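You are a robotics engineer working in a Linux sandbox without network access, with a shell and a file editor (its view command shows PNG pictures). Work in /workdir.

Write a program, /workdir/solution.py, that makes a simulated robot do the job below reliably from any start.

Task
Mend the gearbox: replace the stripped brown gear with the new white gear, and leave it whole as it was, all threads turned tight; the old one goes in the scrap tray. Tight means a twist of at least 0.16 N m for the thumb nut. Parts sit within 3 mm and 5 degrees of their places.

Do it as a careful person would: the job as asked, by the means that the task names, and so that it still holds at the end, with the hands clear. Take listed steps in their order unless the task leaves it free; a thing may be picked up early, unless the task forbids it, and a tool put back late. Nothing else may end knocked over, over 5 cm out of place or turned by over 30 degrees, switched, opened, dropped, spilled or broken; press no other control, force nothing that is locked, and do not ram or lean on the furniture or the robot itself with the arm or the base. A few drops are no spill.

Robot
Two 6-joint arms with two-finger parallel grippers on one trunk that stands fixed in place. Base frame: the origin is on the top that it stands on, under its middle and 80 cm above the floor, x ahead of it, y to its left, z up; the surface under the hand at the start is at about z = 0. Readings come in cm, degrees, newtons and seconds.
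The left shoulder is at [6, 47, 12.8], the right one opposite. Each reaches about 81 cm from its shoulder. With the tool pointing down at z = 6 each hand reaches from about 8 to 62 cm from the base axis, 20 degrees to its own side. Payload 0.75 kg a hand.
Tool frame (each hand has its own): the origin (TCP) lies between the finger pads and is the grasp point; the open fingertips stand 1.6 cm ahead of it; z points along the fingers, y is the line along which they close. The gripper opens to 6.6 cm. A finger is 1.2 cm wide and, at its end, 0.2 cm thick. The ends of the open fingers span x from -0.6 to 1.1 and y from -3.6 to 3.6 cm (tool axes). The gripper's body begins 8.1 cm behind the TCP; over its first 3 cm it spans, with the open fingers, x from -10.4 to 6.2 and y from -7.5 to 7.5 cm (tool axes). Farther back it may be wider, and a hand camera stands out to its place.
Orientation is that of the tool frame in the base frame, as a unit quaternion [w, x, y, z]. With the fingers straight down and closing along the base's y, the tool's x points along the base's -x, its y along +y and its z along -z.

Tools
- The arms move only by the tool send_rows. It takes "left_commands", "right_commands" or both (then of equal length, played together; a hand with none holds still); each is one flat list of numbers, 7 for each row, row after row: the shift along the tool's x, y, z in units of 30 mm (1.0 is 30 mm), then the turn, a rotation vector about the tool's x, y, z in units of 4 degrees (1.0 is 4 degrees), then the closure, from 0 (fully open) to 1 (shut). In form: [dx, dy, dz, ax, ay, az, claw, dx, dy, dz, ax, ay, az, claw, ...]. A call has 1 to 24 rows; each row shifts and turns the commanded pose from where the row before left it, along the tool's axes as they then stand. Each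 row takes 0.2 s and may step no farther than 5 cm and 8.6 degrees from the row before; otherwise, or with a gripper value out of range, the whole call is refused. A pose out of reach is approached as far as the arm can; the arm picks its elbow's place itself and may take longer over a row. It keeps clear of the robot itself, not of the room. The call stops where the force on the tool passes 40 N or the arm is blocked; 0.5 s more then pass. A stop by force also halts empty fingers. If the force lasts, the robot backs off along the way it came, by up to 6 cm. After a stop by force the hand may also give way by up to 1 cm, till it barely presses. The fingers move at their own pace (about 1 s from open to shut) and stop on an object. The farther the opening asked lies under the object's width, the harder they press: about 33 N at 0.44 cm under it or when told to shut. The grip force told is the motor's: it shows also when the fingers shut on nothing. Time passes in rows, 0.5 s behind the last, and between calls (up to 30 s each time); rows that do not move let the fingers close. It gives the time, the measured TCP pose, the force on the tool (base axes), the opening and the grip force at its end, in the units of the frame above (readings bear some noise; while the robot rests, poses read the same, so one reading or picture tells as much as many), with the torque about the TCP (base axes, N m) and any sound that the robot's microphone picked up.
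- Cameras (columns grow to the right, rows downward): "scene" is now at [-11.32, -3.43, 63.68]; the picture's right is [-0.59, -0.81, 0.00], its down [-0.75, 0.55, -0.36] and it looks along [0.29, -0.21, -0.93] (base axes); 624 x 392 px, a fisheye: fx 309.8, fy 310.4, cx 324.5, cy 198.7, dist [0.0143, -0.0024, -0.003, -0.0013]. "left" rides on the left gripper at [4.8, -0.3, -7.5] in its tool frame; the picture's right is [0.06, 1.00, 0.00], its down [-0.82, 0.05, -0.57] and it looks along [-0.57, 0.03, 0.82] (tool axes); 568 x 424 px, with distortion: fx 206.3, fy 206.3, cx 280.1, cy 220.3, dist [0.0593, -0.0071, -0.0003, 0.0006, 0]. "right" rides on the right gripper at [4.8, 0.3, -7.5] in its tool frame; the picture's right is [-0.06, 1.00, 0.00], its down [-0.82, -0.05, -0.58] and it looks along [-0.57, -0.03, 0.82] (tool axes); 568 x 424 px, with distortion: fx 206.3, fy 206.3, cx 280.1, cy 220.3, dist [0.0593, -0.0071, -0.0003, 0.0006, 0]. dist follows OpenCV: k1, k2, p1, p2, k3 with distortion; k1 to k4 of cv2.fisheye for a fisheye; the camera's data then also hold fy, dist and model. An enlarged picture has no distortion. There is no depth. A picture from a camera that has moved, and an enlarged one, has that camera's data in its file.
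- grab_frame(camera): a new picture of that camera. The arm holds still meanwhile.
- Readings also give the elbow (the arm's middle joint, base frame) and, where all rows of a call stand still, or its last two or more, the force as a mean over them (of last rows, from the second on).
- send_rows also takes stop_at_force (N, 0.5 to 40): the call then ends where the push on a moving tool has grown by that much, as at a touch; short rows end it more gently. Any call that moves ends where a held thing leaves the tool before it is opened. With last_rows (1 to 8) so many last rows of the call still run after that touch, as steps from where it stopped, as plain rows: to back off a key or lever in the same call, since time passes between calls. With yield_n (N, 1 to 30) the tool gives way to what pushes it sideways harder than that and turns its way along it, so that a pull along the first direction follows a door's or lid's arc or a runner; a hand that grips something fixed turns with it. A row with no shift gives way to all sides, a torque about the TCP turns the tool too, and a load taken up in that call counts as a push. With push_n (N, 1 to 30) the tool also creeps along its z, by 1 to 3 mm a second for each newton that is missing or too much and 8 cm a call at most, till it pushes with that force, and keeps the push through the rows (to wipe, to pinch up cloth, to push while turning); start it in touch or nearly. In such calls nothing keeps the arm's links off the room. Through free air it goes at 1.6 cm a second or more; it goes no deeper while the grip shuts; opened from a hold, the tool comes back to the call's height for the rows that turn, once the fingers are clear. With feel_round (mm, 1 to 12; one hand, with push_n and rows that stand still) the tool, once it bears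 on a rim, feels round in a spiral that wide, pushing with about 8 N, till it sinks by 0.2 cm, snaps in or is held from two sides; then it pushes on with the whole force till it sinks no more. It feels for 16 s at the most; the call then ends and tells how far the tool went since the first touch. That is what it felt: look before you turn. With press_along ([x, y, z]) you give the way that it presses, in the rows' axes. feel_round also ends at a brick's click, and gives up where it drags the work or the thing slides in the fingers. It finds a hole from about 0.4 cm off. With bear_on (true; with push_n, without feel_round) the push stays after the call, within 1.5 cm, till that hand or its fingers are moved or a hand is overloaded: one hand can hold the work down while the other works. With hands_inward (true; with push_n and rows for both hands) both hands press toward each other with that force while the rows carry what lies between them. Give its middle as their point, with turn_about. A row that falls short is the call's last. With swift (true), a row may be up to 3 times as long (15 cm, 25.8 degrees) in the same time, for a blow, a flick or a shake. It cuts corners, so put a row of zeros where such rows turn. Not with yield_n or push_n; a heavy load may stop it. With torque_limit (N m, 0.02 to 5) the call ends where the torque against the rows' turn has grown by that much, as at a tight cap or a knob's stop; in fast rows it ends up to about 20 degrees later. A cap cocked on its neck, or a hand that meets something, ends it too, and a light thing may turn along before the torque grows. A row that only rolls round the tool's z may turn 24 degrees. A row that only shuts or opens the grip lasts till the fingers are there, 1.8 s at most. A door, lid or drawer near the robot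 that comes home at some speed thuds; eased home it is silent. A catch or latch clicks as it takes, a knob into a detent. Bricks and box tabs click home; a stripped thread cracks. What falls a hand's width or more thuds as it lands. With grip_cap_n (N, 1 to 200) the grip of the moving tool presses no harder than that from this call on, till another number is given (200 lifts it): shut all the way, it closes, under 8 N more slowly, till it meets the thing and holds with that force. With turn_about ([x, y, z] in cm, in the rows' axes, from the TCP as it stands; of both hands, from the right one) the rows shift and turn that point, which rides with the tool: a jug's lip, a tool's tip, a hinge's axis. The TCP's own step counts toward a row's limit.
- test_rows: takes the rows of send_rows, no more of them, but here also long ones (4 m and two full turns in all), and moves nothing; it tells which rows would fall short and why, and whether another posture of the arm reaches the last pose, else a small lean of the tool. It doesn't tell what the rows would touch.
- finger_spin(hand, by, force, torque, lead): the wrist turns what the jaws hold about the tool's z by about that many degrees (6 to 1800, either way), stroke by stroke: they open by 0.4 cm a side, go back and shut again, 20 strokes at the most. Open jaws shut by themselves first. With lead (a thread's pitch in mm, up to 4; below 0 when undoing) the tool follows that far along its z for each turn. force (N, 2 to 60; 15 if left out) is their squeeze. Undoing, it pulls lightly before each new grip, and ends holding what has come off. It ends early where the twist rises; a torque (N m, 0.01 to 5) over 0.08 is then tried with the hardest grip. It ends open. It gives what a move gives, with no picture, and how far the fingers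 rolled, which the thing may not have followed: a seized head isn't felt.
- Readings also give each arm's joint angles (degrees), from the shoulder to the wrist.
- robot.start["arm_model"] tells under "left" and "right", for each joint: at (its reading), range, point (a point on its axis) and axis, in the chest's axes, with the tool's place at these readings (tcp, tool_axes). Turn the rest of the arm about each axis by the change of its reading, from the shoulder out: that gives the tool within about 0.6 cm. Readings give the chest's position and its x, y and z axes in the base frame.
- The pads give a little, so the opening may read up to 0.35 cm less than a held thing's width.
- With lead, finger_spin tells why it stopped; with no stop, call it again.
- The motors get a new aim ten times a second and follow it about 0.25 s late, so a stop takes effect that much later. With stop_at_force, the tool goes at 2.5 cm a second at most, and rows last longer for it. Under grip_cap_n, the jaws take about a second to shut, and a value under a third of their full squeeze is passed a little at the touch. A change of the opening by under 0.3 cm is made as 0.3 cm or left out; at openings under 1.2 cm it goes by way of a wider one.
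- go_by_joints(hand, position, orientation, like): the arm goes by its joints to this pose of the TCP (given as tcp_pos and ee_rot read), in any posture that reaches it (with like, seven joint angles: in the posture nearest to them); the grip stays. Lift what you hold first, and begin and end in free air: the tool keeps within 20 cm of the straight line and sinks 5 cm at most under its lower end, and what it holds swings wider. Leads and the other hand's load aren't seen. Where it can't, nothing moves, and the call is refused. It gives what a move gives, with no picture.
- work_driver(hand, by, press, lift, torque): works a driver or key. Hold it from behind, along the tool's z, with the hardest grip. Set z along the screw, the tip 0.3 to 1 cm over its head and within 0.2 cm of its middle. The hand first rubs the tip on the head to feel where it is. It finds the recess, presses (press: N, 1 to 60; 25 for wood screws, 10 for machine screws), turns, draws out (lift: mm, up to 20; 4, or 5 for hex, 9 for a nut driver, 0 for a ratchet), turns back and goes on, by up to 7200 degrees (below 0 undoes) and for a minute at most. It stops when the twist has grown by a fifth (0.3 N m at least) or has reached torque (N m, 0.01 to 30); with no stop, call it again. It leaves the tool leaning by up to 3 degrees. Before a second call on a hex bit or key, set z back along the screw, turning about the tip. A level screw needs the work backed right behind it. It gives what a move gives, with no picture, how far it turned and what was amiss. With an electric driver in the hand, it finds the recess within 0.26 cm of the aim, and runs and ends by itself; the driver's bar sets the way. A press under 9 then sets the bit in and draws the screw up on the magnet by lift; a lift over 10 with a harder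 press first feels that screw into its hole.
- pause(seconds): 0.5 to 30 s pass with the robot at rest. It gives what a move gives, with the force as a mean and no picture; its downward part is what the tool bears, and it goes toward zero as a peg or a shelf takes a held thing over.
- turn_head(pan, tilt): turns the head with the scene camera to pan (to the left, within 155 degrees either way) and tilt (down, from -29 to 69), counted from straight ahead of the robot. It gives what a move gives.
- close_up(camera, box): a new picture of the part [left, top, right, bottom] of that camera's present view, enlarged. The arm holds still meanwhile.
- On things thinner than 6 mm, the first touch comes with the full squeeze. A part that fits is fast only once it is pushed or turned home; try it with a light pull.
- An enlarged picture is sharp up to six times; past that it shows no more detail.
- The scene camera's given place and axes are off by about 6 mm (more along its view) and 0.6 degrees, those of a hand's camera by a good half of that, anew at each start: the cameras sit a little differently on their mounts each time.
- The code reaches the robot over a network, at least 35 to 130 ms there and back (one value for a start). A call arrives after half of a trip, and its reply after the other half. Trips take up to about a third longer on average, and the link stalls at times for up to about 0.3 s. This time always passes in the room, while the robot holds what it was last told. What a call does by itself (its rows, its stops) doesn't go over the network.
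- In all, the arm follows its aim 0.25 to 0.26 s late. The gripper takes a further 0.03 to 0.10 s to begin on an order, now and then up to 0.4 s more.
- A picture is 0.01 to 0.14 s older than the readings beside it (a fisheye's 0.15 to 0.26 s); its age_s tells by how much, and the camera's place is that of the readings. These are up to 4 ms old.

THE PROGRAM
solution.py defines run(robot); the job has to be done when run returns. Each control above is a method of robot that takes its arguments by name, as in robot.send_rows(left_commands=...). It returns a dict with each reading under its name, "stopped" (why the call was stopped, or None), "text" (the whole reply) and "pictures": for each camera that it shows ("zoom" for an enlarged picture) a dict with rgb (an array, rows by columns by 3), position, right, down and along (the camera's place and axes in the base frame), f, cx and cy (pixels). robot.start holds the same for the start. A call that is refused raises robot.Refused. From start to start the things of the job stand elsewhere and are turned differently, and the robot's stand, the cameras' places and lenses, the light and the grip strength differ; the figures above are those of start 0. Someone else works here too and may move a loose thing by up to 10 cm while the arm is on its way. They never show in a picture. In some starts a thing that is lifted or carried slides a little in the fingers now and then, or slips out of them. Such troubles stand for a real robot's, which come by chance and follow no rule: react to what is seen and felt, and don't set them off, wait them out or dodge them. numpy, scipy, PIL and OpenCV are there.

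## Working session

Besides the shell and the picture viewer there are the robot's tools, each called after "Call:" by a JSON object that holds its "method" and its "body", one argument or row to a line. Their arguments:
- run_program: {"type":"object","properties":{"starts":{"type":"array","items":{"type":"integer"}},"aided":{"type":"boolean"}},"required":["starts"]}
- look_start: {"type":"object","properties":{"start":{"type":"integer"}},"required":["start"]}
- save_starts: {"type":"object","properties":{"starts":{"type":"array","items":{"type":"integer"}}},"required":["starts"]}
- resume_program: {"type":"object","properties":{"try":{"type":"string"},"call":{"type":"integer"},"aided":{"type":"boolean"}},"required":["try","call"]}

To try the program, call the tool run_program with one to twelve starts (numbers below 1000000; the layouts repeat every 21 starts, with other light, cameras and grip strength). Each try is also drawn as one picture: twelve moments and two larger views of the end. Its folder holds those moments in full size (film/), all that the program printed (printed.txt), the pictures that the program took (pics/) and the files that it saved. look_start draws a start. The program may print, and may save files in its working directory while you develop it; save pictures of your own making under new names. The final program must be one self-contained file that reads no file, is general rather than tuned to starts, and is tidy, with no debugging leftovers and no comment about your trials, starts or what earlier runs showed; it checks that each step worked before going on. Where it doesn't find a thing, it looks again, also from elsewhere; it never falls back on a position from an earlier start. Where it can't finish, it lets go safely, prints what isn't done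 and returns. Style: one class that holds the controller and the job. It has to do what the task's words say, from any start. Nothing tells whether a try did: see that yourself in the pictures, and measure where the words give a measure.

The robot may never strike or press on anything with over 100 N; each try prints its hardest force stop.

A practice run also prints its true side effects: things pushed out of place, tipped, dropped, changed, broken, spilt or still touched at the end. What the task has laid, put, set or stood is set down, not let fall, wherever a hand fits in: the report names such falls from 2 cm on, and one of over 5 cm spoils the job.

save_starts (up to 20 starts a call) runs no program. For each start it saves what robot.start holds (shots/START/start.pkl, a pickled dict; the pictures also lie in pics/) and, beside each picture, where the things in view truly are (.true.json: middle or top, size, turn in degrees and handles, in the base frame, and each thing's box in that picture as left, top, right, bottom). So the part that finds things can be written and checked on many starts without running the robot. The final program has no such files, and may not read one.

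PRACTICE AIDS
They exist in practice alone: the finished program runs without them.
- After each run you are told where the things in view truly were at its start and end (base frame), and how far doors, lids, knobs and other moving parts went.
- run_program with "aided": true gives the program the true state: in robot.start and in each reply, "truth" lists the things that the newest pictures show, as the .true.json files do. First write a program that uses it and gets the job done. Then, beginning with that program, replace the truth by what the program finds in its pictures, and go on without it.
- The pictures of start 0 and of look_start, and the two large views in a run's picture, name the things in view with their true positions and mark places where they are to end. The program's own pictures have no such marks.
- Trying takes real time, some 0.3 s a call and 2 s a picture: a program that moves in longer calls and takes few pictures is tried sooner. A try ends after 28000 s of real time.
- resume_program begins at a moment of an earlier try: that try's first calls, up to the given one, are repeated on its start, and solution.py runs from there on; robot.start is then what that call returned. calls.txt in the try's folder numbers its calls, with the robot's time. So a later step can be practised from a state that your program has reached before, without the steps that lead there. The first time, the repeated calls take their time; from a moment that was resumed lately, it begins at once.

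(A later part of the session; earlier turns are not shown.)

Call:
{"method": "resume_program", "body": {
  "try": "041_start260",
  "call": 498
}}

```text
start 260: the program ran to its end; ended at 817 s after 90 calls; force stops 0; side effects: gb nut1 is still touched; picture: runs/045_start260/film.png
truly, at the start (base frame, cm): gearbox base middle [18.5, -22.6, 3.4], turned -54.0 degrees; white gear middle [10.2, 12.4, 1.2], turned 62.0 degrees; black output wheel middle [20.7, -25.7, 3.5], turned -54.0 degrees; bearing bar middle [18.5, -22.6, 5.3], turned -54.0 degrees; thumb nut middle [13.3, -15.5, 6.4], turned -54.0 degrees; thumb nut middle [23.6, -29.8, 6.4], turned -54.0 degrees; stripped brown gear middle [17.5, -21.3, 3.5], turned -46.0 degrees; scrap tray top [0.0, -21.0, 0.4], turned -90.0 degrees; spray bottle trigger middle [38.7, -49.1, 22.5], turned to -0.0 degrees (shut 0.0, open 20.0); spray bottle middle [40.0, -52.5, 13.5], turned -70.0 degrees; usb stick middle [34.5, 9.5, 0.4], turned -87.0 degrees; usb stick middle [40.0, 10.0, 0.4], turned -96.0 degrees; bench scale tare button middle [33.9, -15.5, 1.9], slid to -0.0 (shut 0.0, open 0.2); bench scale middle [42.5, -10.0, 0.9], turned -90.0 degrees; sponge middle [26.0, -52.0, 1.6]; usb stick middle [45.5, 10.0, 0.4], turned -82.0 degrees
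truly, at the end (base frame, cm): gearbox base middle [18.3, -22.7, 3.4], turned -54.0 degrees; white gear middle [17.3, -21.5, 3.5], turned 90.0 degrees; black output wheel middle [20.6, -25.8, 3.5], turned -54.0 degrees; bearing bar middle [18.3, -22.8, 5.3], turned -54.0 degrees; thumb nut middle [13.1, -15.6, 6.4], turned 54.0 degrees; thumb nut middle [23.5, -29.8, 6.4], turned 129.0 degrees; stripped brown gear middle [-0.1, -21.2, 1.6], turned -74.0 degrees; scrap tray top [0.0, -21.0, 0.4], turned -90.0 degrees; steel parts dish middle [39.0, -29.0, 2.1], turned -90.0 degrees; bench scale tare button middle [33.9, -15.5, 1.9], slid to -0.0 (shut 0.0, open 0.2); dowel pin middle [36.4, 33.9, 2.9], turned -90.0 degrees; dowel pin middle [36.4, 39.1, 2.9], turned -90.0 degrees; sponge middle [26.0, -52.0, 1.6]; pin stand middle [39.0, 36.5, 0.9], turned -90.0 degrees; scrap tray middle [0.0, -21.0, 1.3], turned -90.0 degrees; dowel pin middle [41.6, 33.9, 2.9], turned -90.0 degrees
truly, parts that move: spray bottle trigger turns from 0 (shut) to 20 (open) degrees: -0 at the start, -0 to -0 on the way, -0 at the end; bench scale tare button slides from 0 (shut) to 2 (open) mm: -0 at the start, -0 to -0 on the way, -0 at the end
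260 first nut right best3 0.27 free 0.06 -> net 0.21 | 0.28 0.27 0.20 0.21 0.28 0.30 0.23 0.21 0.23 0.25 0.17 0.16 0.12 0.05
260 second nut right best3 0.31 free 0.06 -> net 0.25 | 0.23 0.24 0.23 0.13 0.33 0.30 0.31 0.25 0.29 0.29 0.24 0.18 0.15 0.15
```

Call:
{"method": "resume_program", "body": {
  "try": "041_start261",
  "call": 508
}}

```text
start 261: the program ran to its end; ended at 794 s after 86 calls; force stops 0; side effects: none; picture: runs/046_start261/film.png
truly, at the start (base frame, cm): gearbox base middle [14.6, -23.6, 3.4], turned -83.0 degrees; white gear middle [6.5, 13.9, 1.2], turned 80.0 degrees; black output wheel middle [15.0, -27.4, 3.5], turned -83.0 degrees; bearing bar middle [14.6, -23.6, 5.3], turned -83.0 degrees; thumb nut middle [13.5, -14.9, 6.4], turned -83.0 degrees; thumb nut middle [15.7, -32.3, 6.4], turned -83.0 degrees; stripped brown gear middle [14.4, -22.0, 3.5], turned -75.0 degrees; scrap tray top [0.0, -26.0, 0.4], turned -90.0 degrees; spray bottle trigger middle [38.7, -54.1, 22.5], turned to -0.0 degrees (shut 0.0, open 20.0); steel parts dish middle [39.0, -34.0, 2.1], turned -90.0 degrees; dowel pin middle [41.6, 34.1, 2.9], turned -90.0 degrees; dowel pin middle [36.4, 34.1, 2.9], turned -90.0 degrees; spray bottle middle [40.0, -57.5, 13.5], turned -70.0 degrees; bench scale tare button middle [33.9, -20.5, 1.9], slid to -0.0 (shut 0.0, open 0.2); dowel pin middle [41.6, 28.9, 2.9], turned -90.0 degrees; pin stand middle [39.0, 31.5, 0.9], turned -90.0 degrees
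truly, at the end (base frame, cm): gearbox base middle [14.4, -23.4, 3.4], turned -83.0 degrees; brass pinion middle [13.7, -18.0, 3.5], turned -83.0 degrees; white gear middle [14.2, -21.8, 3.5], turned 105.0 degrees; black output wheel middle [14.8, -27.1, 3.5], turned -83.0 degrees; bearing bar middle [14.4, -23.4, 5.3], turned -83.0 degrees; thumb nut middle [13.3, -14.6, 6.4], turned -36.0 degrees; thumb nut middle [15.5, -32.1, 6.4], turned 33.0 degrees; stripped brown gear middle [0.0, -26.2, 1.6], turned -60.0 degrees; scrap tray top [0.0, -26.0, 0.4], turned -90.0 degrees; scrap tray middle [0.0, -26.0, 1.3], turned -90.0 degrees; dowel pin middle [36.4, 34.1, 2.9], turned -90.0 degrees; bench scale tare button middle [33.9, -20.5, 1.9], slid to -0.0 (shut 0.0, open 0.2); dowel pin middle [36.4, 28.9, 2.9], turned -90.0 degrees; steel parts dish middle [39.0, -34.0, 2.1], turned -90.0 degrees; pin stand middle [39.0, 31.5, 0.9], turned -90.0 degrees; dowel pin middle [41.6, 34.1, 2.9], turned -90.0 degrees
truly, parts that move: spray bottle trigger turns from 0 (shut) to 20 (open) degrees: -0 at the start, -0 to -0 on the way, -0 at the end; bench scale tare button slides from 0 (shut) to 2 (open) mm: -0 at the start, -0 to -0 on the way, -0 at the end
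261 first nut right best3 0.32 free 0.06 -> net 0.26 | 0.33 0.32 0.30 0.31 0.27 0.21 0.11 0.22 0.16 0.23 0.15 0.13 0.06 0.07
261 second nut right best3 0.27 free 0.07 -> net 0.20 | 0.25 0.35 0.18 0.28 0.24 0.26 0.22 0.18 0.23 0.15 0.14 0.13 0.06 0.01
```

Call:
{"method": "resume_program", "body": {
  "try": "041_start262",
  "call": 474
}}

```text
start 262: the program ran to its end; ended at 811 s after 89 calls; force stops 0; side effects: none; picture: runs/047_start262/film.png
truly, at the start (base frame, cm): gearbox base middle [18.1, -17.7, 3.4], turned -77.0 degrees; brass pinion middle [16.9, -12.4, 3.5], turned -77.0 degrees; white gear middle [22.9, 2.0, 1.2], turned -77.0 degrees; black output wheel middle [19.0, -21.4, 3.5], turned -77.0 degrees; bearing bar middle [18.1, -17.7, 5.3], turned -77.0 degrees; thumb nut middle [16.1, -9.1, 6.4], turned -77.0 degrees; thumb nut middle [20.2, -26.2, 6.4], turned -77.0 degrees; stripped brown gear middle [17.7, -16.1, 3.5], turned -69.0 degrees; scrap tray top [0.0, -26.0, 0.4], turned -90.0 degrees; spray bottle trigger middle [38.7, -54.1, 22.5], turned to -0.0 degrees (shut 0.0, open 20.0); dowel pin middle [41.6, 34.1, 2.9], turned -90.0 degrees; dowel pin middle [36.4, 34.1, 2.9], turned -90.0 degrees; pin stand middle [39.0, 31.5, 0.9], turned -90.0 degrees; dowel pin middle [41.6, 28.9, 2.9], turned -90.0 degrees; dowel pin middle [36.4, 28.9, 2.9], turned -90.0 degrees; spray bottle middle [40.0, -57.5, 13.5], turned -70.0 degrees
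truly, at the end (base frame, cm): gearbox base middle [18.0, -17.8, 3.4], turned -76.0 degrees; brass pinion middle [16.7, -12.5, 3.5], turned -76.0 degrees; white gear middle [17.6, -16.2, 3.5], turned -39.0 degrees; black output wheel middle [18.9, -21.4, 3.5], turned -76.0 degrees; bearing bar middle [18.0, -17.7, 5.3], turned -76.0 degrees; thumb nut middle [15.9, -9.2, 6.4], turned 110.0 degrees; thumb nut middle [20.1, -26.3, 6.4], turned 58.0 degrees; stripped brown gear middle [0.1, -26.2, 1.6], turned -60.0 degrees; scrap tray top [0.0, -26.0, 0.4], turned -90.0 degrees; bench scale tare button middle [33.9, -20.5, 1.9], slid to -0.0 (shut 0.0, open 0.2); scrap tray middle [0.0, -26.0, 1.3], turned -90.0 degrees; dowel pin middle [36.4, 34.1, 2.9], turned -90.0 degrees; steel parts dish middle [39.0, -34.0, 2.1], turned -90.0 degrees; dowel pin middle [36.4, 28.9, 2.9], turned -90.0 degrees; pin stand middle [39.0, 31.5, 0.9], turned -90.0 degrees; dowel pin middle [41.6, 34.1, 2.9], turned -90.0 degrees
truly, parts that move: spray bottle trigger turns from 0 (shut) to 20 (open) degrees: -0 at the start, -0 to -0 on the way, -0 at the end; bench scale tare button slides from 0 (shut) to 2 (open) mm: -0 at the start, -0 to -0 on the way, -0 at the end
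262 first nut right best3 0.36 free 0.11 -> net 0.26 | 0.35 0.26 0.33 0.33 0.23 0.20 0.24 0.27 0.39 0.34 0.36 0.34 0.24 0.17
262 second nut right best3 0.30 free 0.07 -> net 0.23 | 0.31 0.33 0.25 0.22 0.25 0.23 0.17 0.18 0.18 0.06 0.11 0.11 0.04 0.06
```

Call:
{"method": "resume_program", "body": {
  "try": "041_start263",
  "call": 557
}}

```text
start 263: the program ran to its end; ended at 859 s after 86 calls; force stops 0; side effects: none; picture: runs/048_start263/film.png
truly, at the start (base frame, cm): gearbox base middle [16.1, -14.5, 3.4], turned -93.0 degrees; brass pinion middle [16.4, -9.1, 3.5], turned -93.0 degrees; white gear middle [8.0, 7.1, 1.2], turned -105.0 degrees; black output wheel middle [15.9, -18.3, 3.5], turned -93.0 degrees; bearing bar middle [16.1, -14.5, 5.3], turned -93.0 degrees; thumb nut middle [16.5, -5.7, 6.4], turned -93.0 degrees; thumb nut middle [15.7, -23.3, 6.4], turned -93.0 degrees; stripped brown gear middle [16.2, -12.9, 3.5], turned -85.0 degrees; scrap tray top [0.0, -21.0, 0.4], turned -90.0 degrees; spray bottle trigger middle [38.7, -49.1, 22.5], turned to -0.0 degrees (shut 0.0, open 20.0); spray bottle middle [40.0, -52.5, 13.5], turned -70.0 degrees; usb stick middle [34.5, 9.5, 0.4], turned -87.0 degrees; bench scale tare button middle [33.9, -15.5, 1.9], slid to -0.0 (shut 0.0, open 0.2); usb stick middle [40.0, 10.0, 0.4], turned -96.0 degrees; bench scale middle [42.5, -10.0, 0.9], turned -90.0 degrees; usb stick middle [45.5, 10.0, 0.4], turned -82.0 degrees
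truly, at the end (base frame, cm): gearbox base middle [15.9, -14.6, 3.4], turned -92.0 degrees; brass pinion middle [16.1, -9.2, 3.5], turned -92.0 degrees; white gear middle [16.0, -13.0, 3.5], turned 126.0 degrees; black output wheel middle [15.8, -18.4, 3.5], turned -92.0 degrees; bearing bar middle [15.9, -14.7, 5.3], turned -92.0 degrees; thumb nut middle [16.2, -5.8, 6.4], turned -8.0 degrees; thumb nut middle [15.7, -23.4, 6.4], turned 39.0 degrees; stripped brown gear middle [-0.1, -20.7, 1.6], turned -75.0 degrees; scrap tray top [0.0, -21.0, 0.4], turned -90.0 degrees; scrap tray middle [0.0, -21.0, 1.3], turned -90.0 degrees; bench scale tare button middle [33.9, -15.5, 1.9], slid to -0.0 (shut 0.0, open 0.2); dowel pin middle [36.4, 33.9, 2.9], turned -90.0 degrees; dowel pin middle [36.4, 39.1, 2.9], turned -90.0 degrees; pin stand middle [39.0, 36.5, 0.9], turned -90.0 degrees; dowel pin middle [41.6, 33.9, 2.9], turned -90.0 degrees; dowel pin middle [41.6, 39.1, 2.9], turned -90.0 degrees
truly, parts that move: spray bottle trigger turns from 0 (shut) to 20 (open) degrees: -0 at the start, -0 to -0 on the way, -0 at the end; bench scale tare button slides from 0 (shut) to 2 (open) mm: -0 at the start, -0 to -0 on the way, -0 at the end
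263 first nut right best3 0.37 free 0.09 -> net 0.29 | 0.39 0.38 0.35 0.27 0.29 0.25 0.24 0.30 0.38 0.35 0.32 0.28 0.26 0.20
263 second nut right best3 0.34 free 0.08 -> net 0.26 | 0.32 0.34 0.33 0.34 0.31 0.27 0.25 0.23 0.19 0.18 0.18 0.12 0.15 0.06
```

Call:
{"method": "resume_program", "body": {
  "try": "041_start264",
  "call": 500
}}

```text
start 264: the program ran to its end; ended at 771 s after 86 calls; force stops 0; side effects: gb nut1 is still touched; picture: runs/049_start264/film.png
truly, at the start (base frame, cm): gearbox base middle [22.6, 21.2, 3.4], turned -98.0 degrees; brass pinion middle [23.3, 26.6, 3.5], turned -98.0 degrees; white gear middle [23.3, 1.9, 1.2], turned 152.0 degrees; black output wheel middle [22.1, 17.4, 3.5], turned -98.0 degrees; bearing bar middle [22.6, 21.2, 5.3], turned -98.0 degrees; thumb nut middle [23.8, 29.9, 6.4], turned -98.0 degrees; thumb nut middle [21.4, 12.5, 6.4], turned -98.0 degrees; stripped brown gear middle [22.8, 22.8, 3.5], turned -90.0 degrees; scrap tray top [15.1, -14.2, 0.4], turned 128.0 degrees; spray bottle trigger middle [38.7, -44.1, 22.5], turned to -0.0 degrees (shut 0.0, open 20.0); spray bottle middle [40.0, -47.5, 13.5], turned -70.0 degrees; index table disc middle [61.5, -38.0, 7.3], turned to 0.0 degrees (shut 0.0, open 360.0); sponge middle [26.0, -47.0, 1.6]; steel parts dish middle [39.0, -24.0, 2.1], turned -90.0 degrees; dowel pin middle [36.4, 38.9, 2.9], turned -90.0 degrees; dowel pin middle [36.4, 44.1, 2.9], turned -90.0 degrees
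truly, at the end (base frame, cm): gearbox base middle [22.7, 21.3, 3.4], turned -98.0 degrees; brass pinion middle [23.5, 26.7, 3.5], turned -99.0 degrees; white gear middle [23.0, 22.9, 3.5], turned 119.0 degrees; black output wheel middle [22.2, 17.5, 3.5], turned -98.0 degrees; bearing bar middle [22.7, 21.3, 5.3], turned -98.0 degrees; thumb nut middle [24.0, 30.0, 6.4], turned -57.0 degrees; thumb nut middle [21.5, 12.6, 6.4], turned -64.0 degrees; stripped brown gear middle [15.1, -14.1, 1.6], turned -82.0 degrees; scrap tray top [15.1, -14.2, 0.4], turned 128.0 degrees; spray bottle trigger middle [38.7, -44.1, 22.5], turned to -0.0 degrees (shut 0.0, open 20.0); usb stick middle [40.0, 15.0, 0.4], turned -96.0 degrees; sponge middle [26.0, -47.0, 1.6]; spray bottle middle [40.0, -47.5, 13.5], turned -70.0 degrees; steel parts dish middle [39.0, -24.0, 2.1], turned -90.0 degrees; bench scale middle [42.5, -5.0, 0.9], turned -90.0 degrees; scrap tray middle [15.1, -14.2, 1.3], turned 128.0 degrees
truly, parts that move: spray bottle trigger turns from 0 (shut) to 20 (open) degrees: -0 at the start, -0 to -0 on the way, -0 at the end; index table disc turns from 0 (shut) to 360 (open) degrees: 0 at the start, 0 to 0 on the way, 0 at the end; bench scale tare button slides from 0 (shut) to 2 (open) mm: -0 at the start, -0 to -0 on the way, -0 at the end
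264 first nut left best3 0.29 free 0.08 -> net 0.21 | 0.27 0.29 0.26 0.32 0.25 0.27 0.20 0.19 0.17 0.12 0.12 0.12 0.08 0.03
264 second nut left best3 0.31 free 0.04 -> net 0.27 | 0.25 0.17 0.22 0.25 0.35 0.30 0.28 0.28 0.23 0.26 0.22 0.21 0.13 0.06
```

Call:
{"method": "resume_program", "body": {
  "try": "041_start265",
  "call": 480
}}

```text
start 265: the program ran to its end; ended at 776 s after 93 calls; force stops 0; side effects: gb nut1 is still touched; picture: runs/050_start265/film.png
truly, at the start (base frame, cm): gearbox base middle [21.4, -17.2, 3.4], turned -101.0 degrees; brass pinion middle [22.4, -11.9, 3.5], turned -101.0 degrees; white gear middle [15.9, 0.4, 1.2], turned -164.0 degrees; black output wheel middle [20.6, -20.9, 3.5], turned -101.0 degrees; bearing bar middle [21.4, -17.2, 5.3], turned -101.0 degrees; thumb nut middle [23.1, -8.6, 6.4], turned -101.0 degrees; thumb nut middle [19.7, -25.8, 6.4], turned -101.0 degrees; stripped brown gear middle [21.7, -15.6, 3.5], turned -94.0 degrees; scrap tray top [5.9, -25.1, 0.4], turned -3.0 degrees; spray bottle trigger middle [38.7, -59.1, 22.5], turned to -0.0 degrees (shut 0.0, open 20.0); spray bottle middle [40.0, -62.5, 13.5], turned -70.0 degrees; steel parts dish middle [39.0, -39.0, 2.1], turned -90.0 degrees; dowel pin middle [41.6, 29.1, 2.9], turned -90.0 degrees; dowel pin middle [36.4, 29.1, 2.9], turned -90.0 degrees; sponge middle [26.0, -62.0, 1.6]; bench scale tare button middle [33.9, -25.5, 1.9], slid to -0.0 (shut 0.0, open 0.2)
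truly, at the end (base frame, cm): gearbox base middle [21.3, -17.2, 3.4], turned -101.0 degrees; brass pinion middle [22.4, -11.9, 3.5], turned -101.0 degrees; white gear middle [21.6, -15.6, 3.5], turned 176.0 degrees; black output wheel middle [20.6, -20.9, 3.5], turned -101.0 degrees; bearing bar middle [21.3, -17.2, 5.3], turned -101.0 degrees; thumb nut middle [23.0, -8.6, 6.4], turned -2.0 degrees; thumb nut middle [19.7, -25.8, 6.4], turned 25.0 degrees; stripped brown gear middle [6.0, -25.2, 1.6], turned -78.0 degrees; scrap tray top [5.9, -25.1, 0.4], turned -3.0 degrees; scrap tray middle [5.9, -25.1, 1.3], turned -3.0 degrees; bench scale tare button middle [33.9, -25.5, 1.9], slid to -0.0 (shut 0.0, open 0.2); dowel pin middle [36.4, 29.1, 2.9], turned -90.0 degrees; dowel pin middle [36.4, 23.9, 2.9], turned -90.0 degrees; bench scale middle [42.5, -20.0, 0.9], turned -90.0 degrees; steel parts dish middle [39.0, -39.0, 2.1], turned -90.0 degrees; dowel pin middle [41.6, 29.1, 2.9], turned -90.0 degrees
truly, parts that move: spray bottle trigger turns from 0 (shut) to 20 (open) degrees: -0 at the start, -0 to -0 on the way, -0 at the end; bench scale tare button slides from 0 (shut) to 2 (open) mm: -0 at the start, -0 to -0 on the way, -0 at the end; index table disc turns from 0 (shut) to 360 (open) degrees: 0 at the start, 0 to 0 on the way, 0 at the end
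265 first nut right best3 0.36 free 0.06 -> net 0.29 | 0.39 0.35 0.33 0.28 0.28 0.24 0.24 0.25 0.18 0.20 0.16 0.17 0.06 0.10
265 second nut right best3 0.30 free 0.04 -> net 0.26 | 0.34 0.30 0.26 0.18 0.20 0.20 0.17 0.13 0.15 0.13 0.12 0.15 0.03 0.01
```

Call:
{"method": "resume_program", "body": {
  "try": "041_start266",
  "call": 516
}}

```text
start 266: the program ran to its end; ended at 812 s after 90 calls; force stops 0; side effects: gb nut1 is still touched; picture: runs/051_start266/film.png
truly, at the start (base frame, cm): gearbox base middle [17.9, -5.7, 3.4], turned -151.0 degrees; white gear middle [8.2, 20.1, 1.2], turned -33.0 degrees; black output wheel middle [14.6, -7.5, 3.5], turned -151.0 degrees; bearing bar middle [17.9, -5.7, 5.3], turned -151.0 degrees; thumb nut middle [25.6, -1.4, 6.4], turned -151.0 degrees; thumb nut middle [10.2, -10.0, 6.4], turned -151.0 degrees; stripped brown gear middle [19.3, -4.9, 3.5], turned -143.0 degrees; scrap tray top [0.0, -21.0, 0.4], turned -90.0 degrees; spray bottle trigger middle [38.7, -49.1, 22.5], turned to -0.0 degrees (shut 0.0, open 20.0); usb stick middle [34.5, 9.5, 0.4], turned -87.0 degrees; usb stick middle [40.0, 10.0, 0.4], turned -96.0 degrees; usb stick middle [45.5, 10.0, 0.4], turned -82.0 degrees; spray bottle middle [40.0, -52.5, 13.5], turned -70.0 degrees; bench scale middle [42.5, -10.0, 0.9], turned -90.0 degrees; usb stick middle [34.0, 20.0, 0.4], turned -94.0 degrees; usb stick middle [39.5, 19.5, 0.4], turned -85.0 degrees
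truly, at the end (base frame, cm): gearbox base middle [17.7, -5.7, 3.4], turned -151.0 degrees; brass pinion middle [22.5, -3.1, 3.5], turned -151.0 degrees; white gear middle [19.2, -4.9, 3.5], turned -83.0 degrees; black output wheel middle [14.4, -7.6, 3.5], turned -151.0 degrees; bearing bar middle [17.7, -5.7, 5.3], turned -151.0 degrees; thumb nut middle [25.4, -1.4, 6.4], turned -82.0 degrees; thumb nut middle [10.0, -10.0, 6.4], turned -104.0 degrees; stripped brown gear middle [0.1, -21.2, 1.6], turned -73.0 degrees; scrap tray top [0.0, -21.0, 0.4], turned -90.0 degrees; scrap tray middle [0.0, -21.0, 1.3], turned -90.0 degrees; dowel pin middle [36.4, 33.9, 2.9], turned -90.0 degrees; dowel pin middle [36.4, 39.1, 2.9], turned -90.0 degrees; pin stand middle [39.0, 36.5, 0.9], turned -90.0 degrees; dowel pin middle [41.6, 33.9, 2.9], turned -90.0 degrees; dowel pin middle [41.6, 39.1, 2.9], turned -90.0 degrees; bench scale tare button middle [33.9, -15.5, 1.9], slid to -0.0 (shut 0.0, open 0.2)
truly, parts that move: spray bottle trigger turns from 0 (shut) to 20 (open) degrees: -0 at the start, -0 to -0 on the way, -0 at the end; bench scale tare button slides from 0 (shut) to 2 (open) mm: -0 at the start, -0 to -0 on the way, -0 at the end
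266 first nut right best3 0.35 free 0.06 -> net 0.29 | 0.27 0.22 0.18 0.20 0.30 0.33 0.39 0.34 0.32 0.32 0.28 0.27 0.21 0.12
266 second nut right best3 0.31 free 0.03 -> net 0.28 | 0.29 0.33 0.31 0.26 0.30 0.25 0.28 0.27 0.22 0.15 0.11 0.13 0.07 0.05
```

Call:
{"method": "resume_program", "body": {
  "try": "041_start267",
  "call": 501
}}

```text
start 267: the program ran to its end; ended at 805 s after 88 calls; force stops 0; side effects: none; picture: runs/052_start267/film.png
truly, at the start (base frame, cm): gearbox base middle [18.8, -10.1, 3.4], turned -113.0 degrees; brass pinion middle [20.9, -5.1, 3.5], turned -113.0 degrees; white gear middle [9.1, 7.5, 1.2], turned -54.0 degrees; black output wheel middle [17.3, -13.6, 3.5], turned -113.0 degrees; bearing bar middle [18.8, -10.1, 5.3], turned -113.0 degrees; thumb nut middle [22.3, -2.0, 6.4], turned -113.0 degrees; thumb nut middle [15.4, -18.2, 6.4], turned -113.0 degrees; stripped brown gear middle [19.5, -8.6, 3.5], turned -106.0 degrees; scrap tray top [0.0, -21.0, 0.4], turned -90.0 degrees; spray bottle trigger middle [38.7, -49.1, 22.5], turned to -0.0 degrees (shut 0.0, open 20.0); spray bottle middle [40.0, -52.5, 13.5], turned -70.0 degrees; usb stick middle [34.5, 9.5, 0.4], turned -87.0 degrees; bench scale tare button middle [33.9, -15.5, 1.9], slid to -0.0 (shut 0.0, open 0.2); usb stick middle [40.0, 10.0, 0.4], turned -96.0 degrees; bench scale middle [42.5, -10.0, 0.9], turned -90.0 degrees; sponge middle [26.0, -52.0, 1.6]
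truly, at the end (base frame, cm): gearbox base middle [18.7, -10.3, 3.4], turned -114.0 degrees; brass pinion middle [20.9, -5.3, 3.5], turned -114.0 degrees; white gear middle [19.3, -8.8, 3.5], turned -166.0 degrees; black output wheel middle [17.1, -13.7, 3.5], turned -114.0 degrees; bearing bar middle [18.6, -10.3, 5.3], turned -114.0 degrees; thumb nut middle [22.2, -2.2, 6.4], turned -18.0 degrees; thumb nut middle [15.1, -18.3, 6.4], turned -47.0 degrees; stripped brown gear middle [0.0, -21.1, 1.6], turned -74.0 degrees; scrap tray top [0.0, -21.0, 0.4], turned -90.0 degrees; scrap tray middle [0.0, -21.0, 1.3], turned -90.0 degrees; bench scale tare button middle [33.9, -15.5, 1.9], slid to -0.0 (shut 0.0, open 0.2); dowel pin middle [36.4, 33.9, 2.9], turned -90.0 degrees; dowel pin middle [36.4, 39.1, 2.9], turned -90.0 degrees; pin stand middle [39.0, 36.5, 0.9], turned -90.0 degrees; dowel pin middle [41.6, 33.9, 2.9], turned -90.0 degrees; dowel pin middle [41.6, 39.1, 2.9], turned -90.0 degrees
truly, parts that move: spray bottle trigger turns from 0 (shut) to 20 (open) degrees: -0 at the start, -0 to -0 on the way, -0 at the end; bench scale tare button slides from 0 (shut) to 2 (open) mm: -0 at the start, -0 to -0 on the way, -0 at the end
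267 first nut right best3 0.37 free 0.07 -> net 0.31 | 0.20 0.30 0.39 0.39 0.34 0.32 0.30 0.30 0.29 0.26 0.26 0.18 0.20 0.10
267 second nut right best3 0.33 free 0.08 -> net 0.25 | 0.26 0.38 0.30 0.32 0.23 0.16 0.28 0.23 0.23 0.17 0.13 0.16 0.08 0.04
```

Call:
{"method": "resume_program", "body": {
  "try": "041_start268",
  "call": 570
}}

```text
start 268: the program ran to its end; ended at 887 s after 90 calls; force stops 0; side effects: none; picture: runs/053_start268/film.png
truly, at the start (base frame, cm): gearbox base middle [19.2, -10.2, 3.4], turned -134.0 degrees; brass pinion middle [22.9, -6.3, 3.5], turned -134.0 degrees; white gear middle [25.8, 6.1, 1.2], turned -161.0 degrees; black output wheel middle [16.5, -13.0, 3.5], turned -134.0 degrees; bearing bar middle [19.2, -10.2, 5.3], turned -134.0 degrees; thumb nut middle [25.3, -3.9, 6.4], turned -134.0 degrees; thumb nut middle [13.1, -16.6, 6.4], turned -134.0 degrees; stripped brown gear middle [20.3, -9.1, 3.5], turned -126.0 degrees; scrap tray top [0.0, -16.0, 0.4], turned -90.0 degrees; spray bottle trigger middle [38.7, -44.1, 22.5], turned to -0.0 degrees (shut 0.0, open 20.0); spray bottle middle [40.0, -47.5, 13.5], turned -70.0 degrees; dowel pin middle [41.6, 44.1, 2.9], turned -90.0 degrees; dowel pin middle [36.4, 44.1, 2.9], turned -90.0 degrees; dowel pin middle [41.6, 38.9, 2.9], turned -90.0 degrees; dowel pin middle [36.4, 38.9, 2.9], turned -90.0 degrees; pin stand middle [39.0, 41.5, 0.9], turned -90.0 degrees
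truly, at the end (base frame, cm): gearbox base middle [19.0, -10.2, 3.4], turned -133.0 degrees; brass pinion middle [22.7, -6.2, 3.5], turned -133.0 degrees; white gear middle [20.2, -9.0, 3.5], turned 100.0 degrees; black output wheel middle [16.4, -13.0, 3.5], turned -133.0 degrees; bearing bar middle [19.0, -10.2, 5.3], turned -133.0 degrees; thumb nut middle [25.0, -3.8, 6.4], turned -82.0 degrees; thumb nut middle [13.0, -16.6, 6.4], turned -79.0 degrees; stripped brown gear middle [0.4, -16.1, 1.6], turned -72.0 degrees; scrap tray top [0.0, -16.0, 0.4], turned -90.0 degrees; scrap tray middle [0.0, -16.0, 1.3], turned -90.0 degrees; dowel pin middle [36.4, 38.9, 2.9], turned -90.0 degrees; dowel pin middle [36.4, 44.1, 2.9], turned -90.0 degrees; usb stick middle [34.0, 25.0, 0.4], turned -94.0 degrees; dowel pin middle [41.6, 38.9, 2.9], turned -90.0 degrees; pin stand middle [39.0, 41.5, 0.9], turned -90.0 degrees; dowel pin middle [41.6, 44.1, 2.9], turned -90.0 degrees
truly, parts that move: spray bottle trigger turns from 0 (shut) to 20 (open) degrees: -0 at the start, -0 to -0 on the way, -0 at the end; bench scale tare button slides from 0 (shut) to 2 (open) mm: -0 at the start, -0 to -0 on the way, -0 at the end
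268 first nut right best3 0.33 free 0.06 -> net 0.27 | 0.18 0.26 0.36 0.32 0.31 0.25 0.26 0.23 0.22 0.22 0.19 0.15 0.13 0.09
268 second nut right best3 0.37 free 0.05 -> net 0.32 | 0.38 0.36 0.36 0.30 0.23 0.23 0.24 0.23 0.23 0.13 0.20 0.12 0.07 0.06
```

Call:
{"method": "resume_program", "body": {
  "try": "041_start269",
  "call": 520
}}

```text
start 269: the program ran to its end; ended at 809 s after 87 calls; force stops 0; side effects: none; picture: runs/054_start269/film.png
truly, at the start (base frame, cm): gearbox base middle [14.1, -21.5, 3.4], turned -104.0 degrees; brass pinion middle [15.5, -16.3, 3.5], turned -104.0 degrees; white gear middle [21.2, 14.2, 1.2], turned -99.0 degrees; black output wheel middle [13.2, -25.2, 3.5], turned -104.0 degrees; bearing bar middle [14.1, -21.5, 5.3], turned -104.0 degrees; thumb nut middle [16.3, -13.0, 6.4], turned -104.0 degrees; thumb nut middle [11.9, -30.1, 6.4], turned -104.0 degrees; stripped brown gear middle [14.5, -20.0, 3.5], turned -97.0 degrees; scrap tray top [0.0, -21.0, 0.4], turned -90.0 degrees; spray bottle trigger middle [38.7, -49.1, 22.5], turned to -0.0 degrees (shut 0.0, open 20.0); spray bottle middle [40.0, -52.5, 13.5], turned -70.0 degrees; dowel pin middle [41.6, 39.1, 2.9], turned -90.0 degrees; dowel pin middle [36.4, 39.1, 2.9], turned -90.0 degrees; dowel pin middle [41.6, 33.9, 2.9], turned -90.0 degrees; dowel pin middle [36.4, 33.9, 2.9], turned -90.0 degrees; pin stand middle [39.0, 36.5, 0.9], turned -90.0 degrees
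truly, at the end (base frame, cm): gearbox base middle [13.8, -21.7, 3.4], turned -105.0 degrees; brass pinion middle [15.2, -16.4, 3.5], turned -105.0 degrees; white gear middle [14.3, -20.1, 3.5], turned -113.0 degrees; black output wheel middle [12.9, -25.4, 3.5], turned -105.0 degrees; bearing bar middle [13.8, -21.7, 5.3], turned -105.0 degrees; thumb nut middle [16.1, -13.2, 6.4], turned -45.0 degrees; thumb nut middle [11.6, -30.2, 6.4], turned -17.0 degrees; stripped brown gear middle [0.0, -20.9, 1.6], turned -75.0 degrees; scrap tray top [0.0, -21.0, 0.4], turned -90.0 degrees; scrap tray middle [0.0, -21.0, 1.3], turned -90.0 degrees; dowel pin middle [36.4, 33.9, 2.9], turned -90.0 degrees; dowel pin middle [36.4, 39.1, 2.9], turned -90.0 degrees; pin stand middle [39.0, 36.5, 0.9], turned -90.0 degrees; dowel pin middle [41.6, 33.9, 2.9], turned -90.0 degrees; dowel pin middle [41.6, 39.1, 2.9], turned -90.0 degrees; usb stick middle [34.0, 20.0, 0.4], turned -94.0 degrees
truly, parts that move: spray bottle trigger turns from 0 (shut) to 20 (open) degrees: -0 at the start, -0 to -0 on the way, -0 at the end; bench scale tare button slides from 0 (shut) to 2 (open) mm: -0 at the start, -0 to -0 on the way, -0 at the end
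269 first nut right best3 0.33 free 0.06 -> net 0.28 | 0.25 0.24 0.16 0.24 0.32 0.29 0.32 0.36 0.32 0.24 0.22 0.20 0.15 0.11
269 second nut right best3 0.33 free 0.05 -> net 0.28 | 0.20 0.23 0.17 0.23 0.19 0.29 0.38 0.32 0.24 0.25 0.26 0.17 0.18 0.07
```

```bash
cd /workdir && cp final_v6.py solution.py && cmp solution.py runs/041_start269/solution.py && echo "restored: identical to the file that ran in 041" && python3 -m py_compile solution.py && tail -4 solution.py && grep -c "open(\|pickle\|truth\|workdir" solution.py
```

```text
restored: identical to the file that ran in 041


def run(robot):
    Mender(robot).run()
0
```

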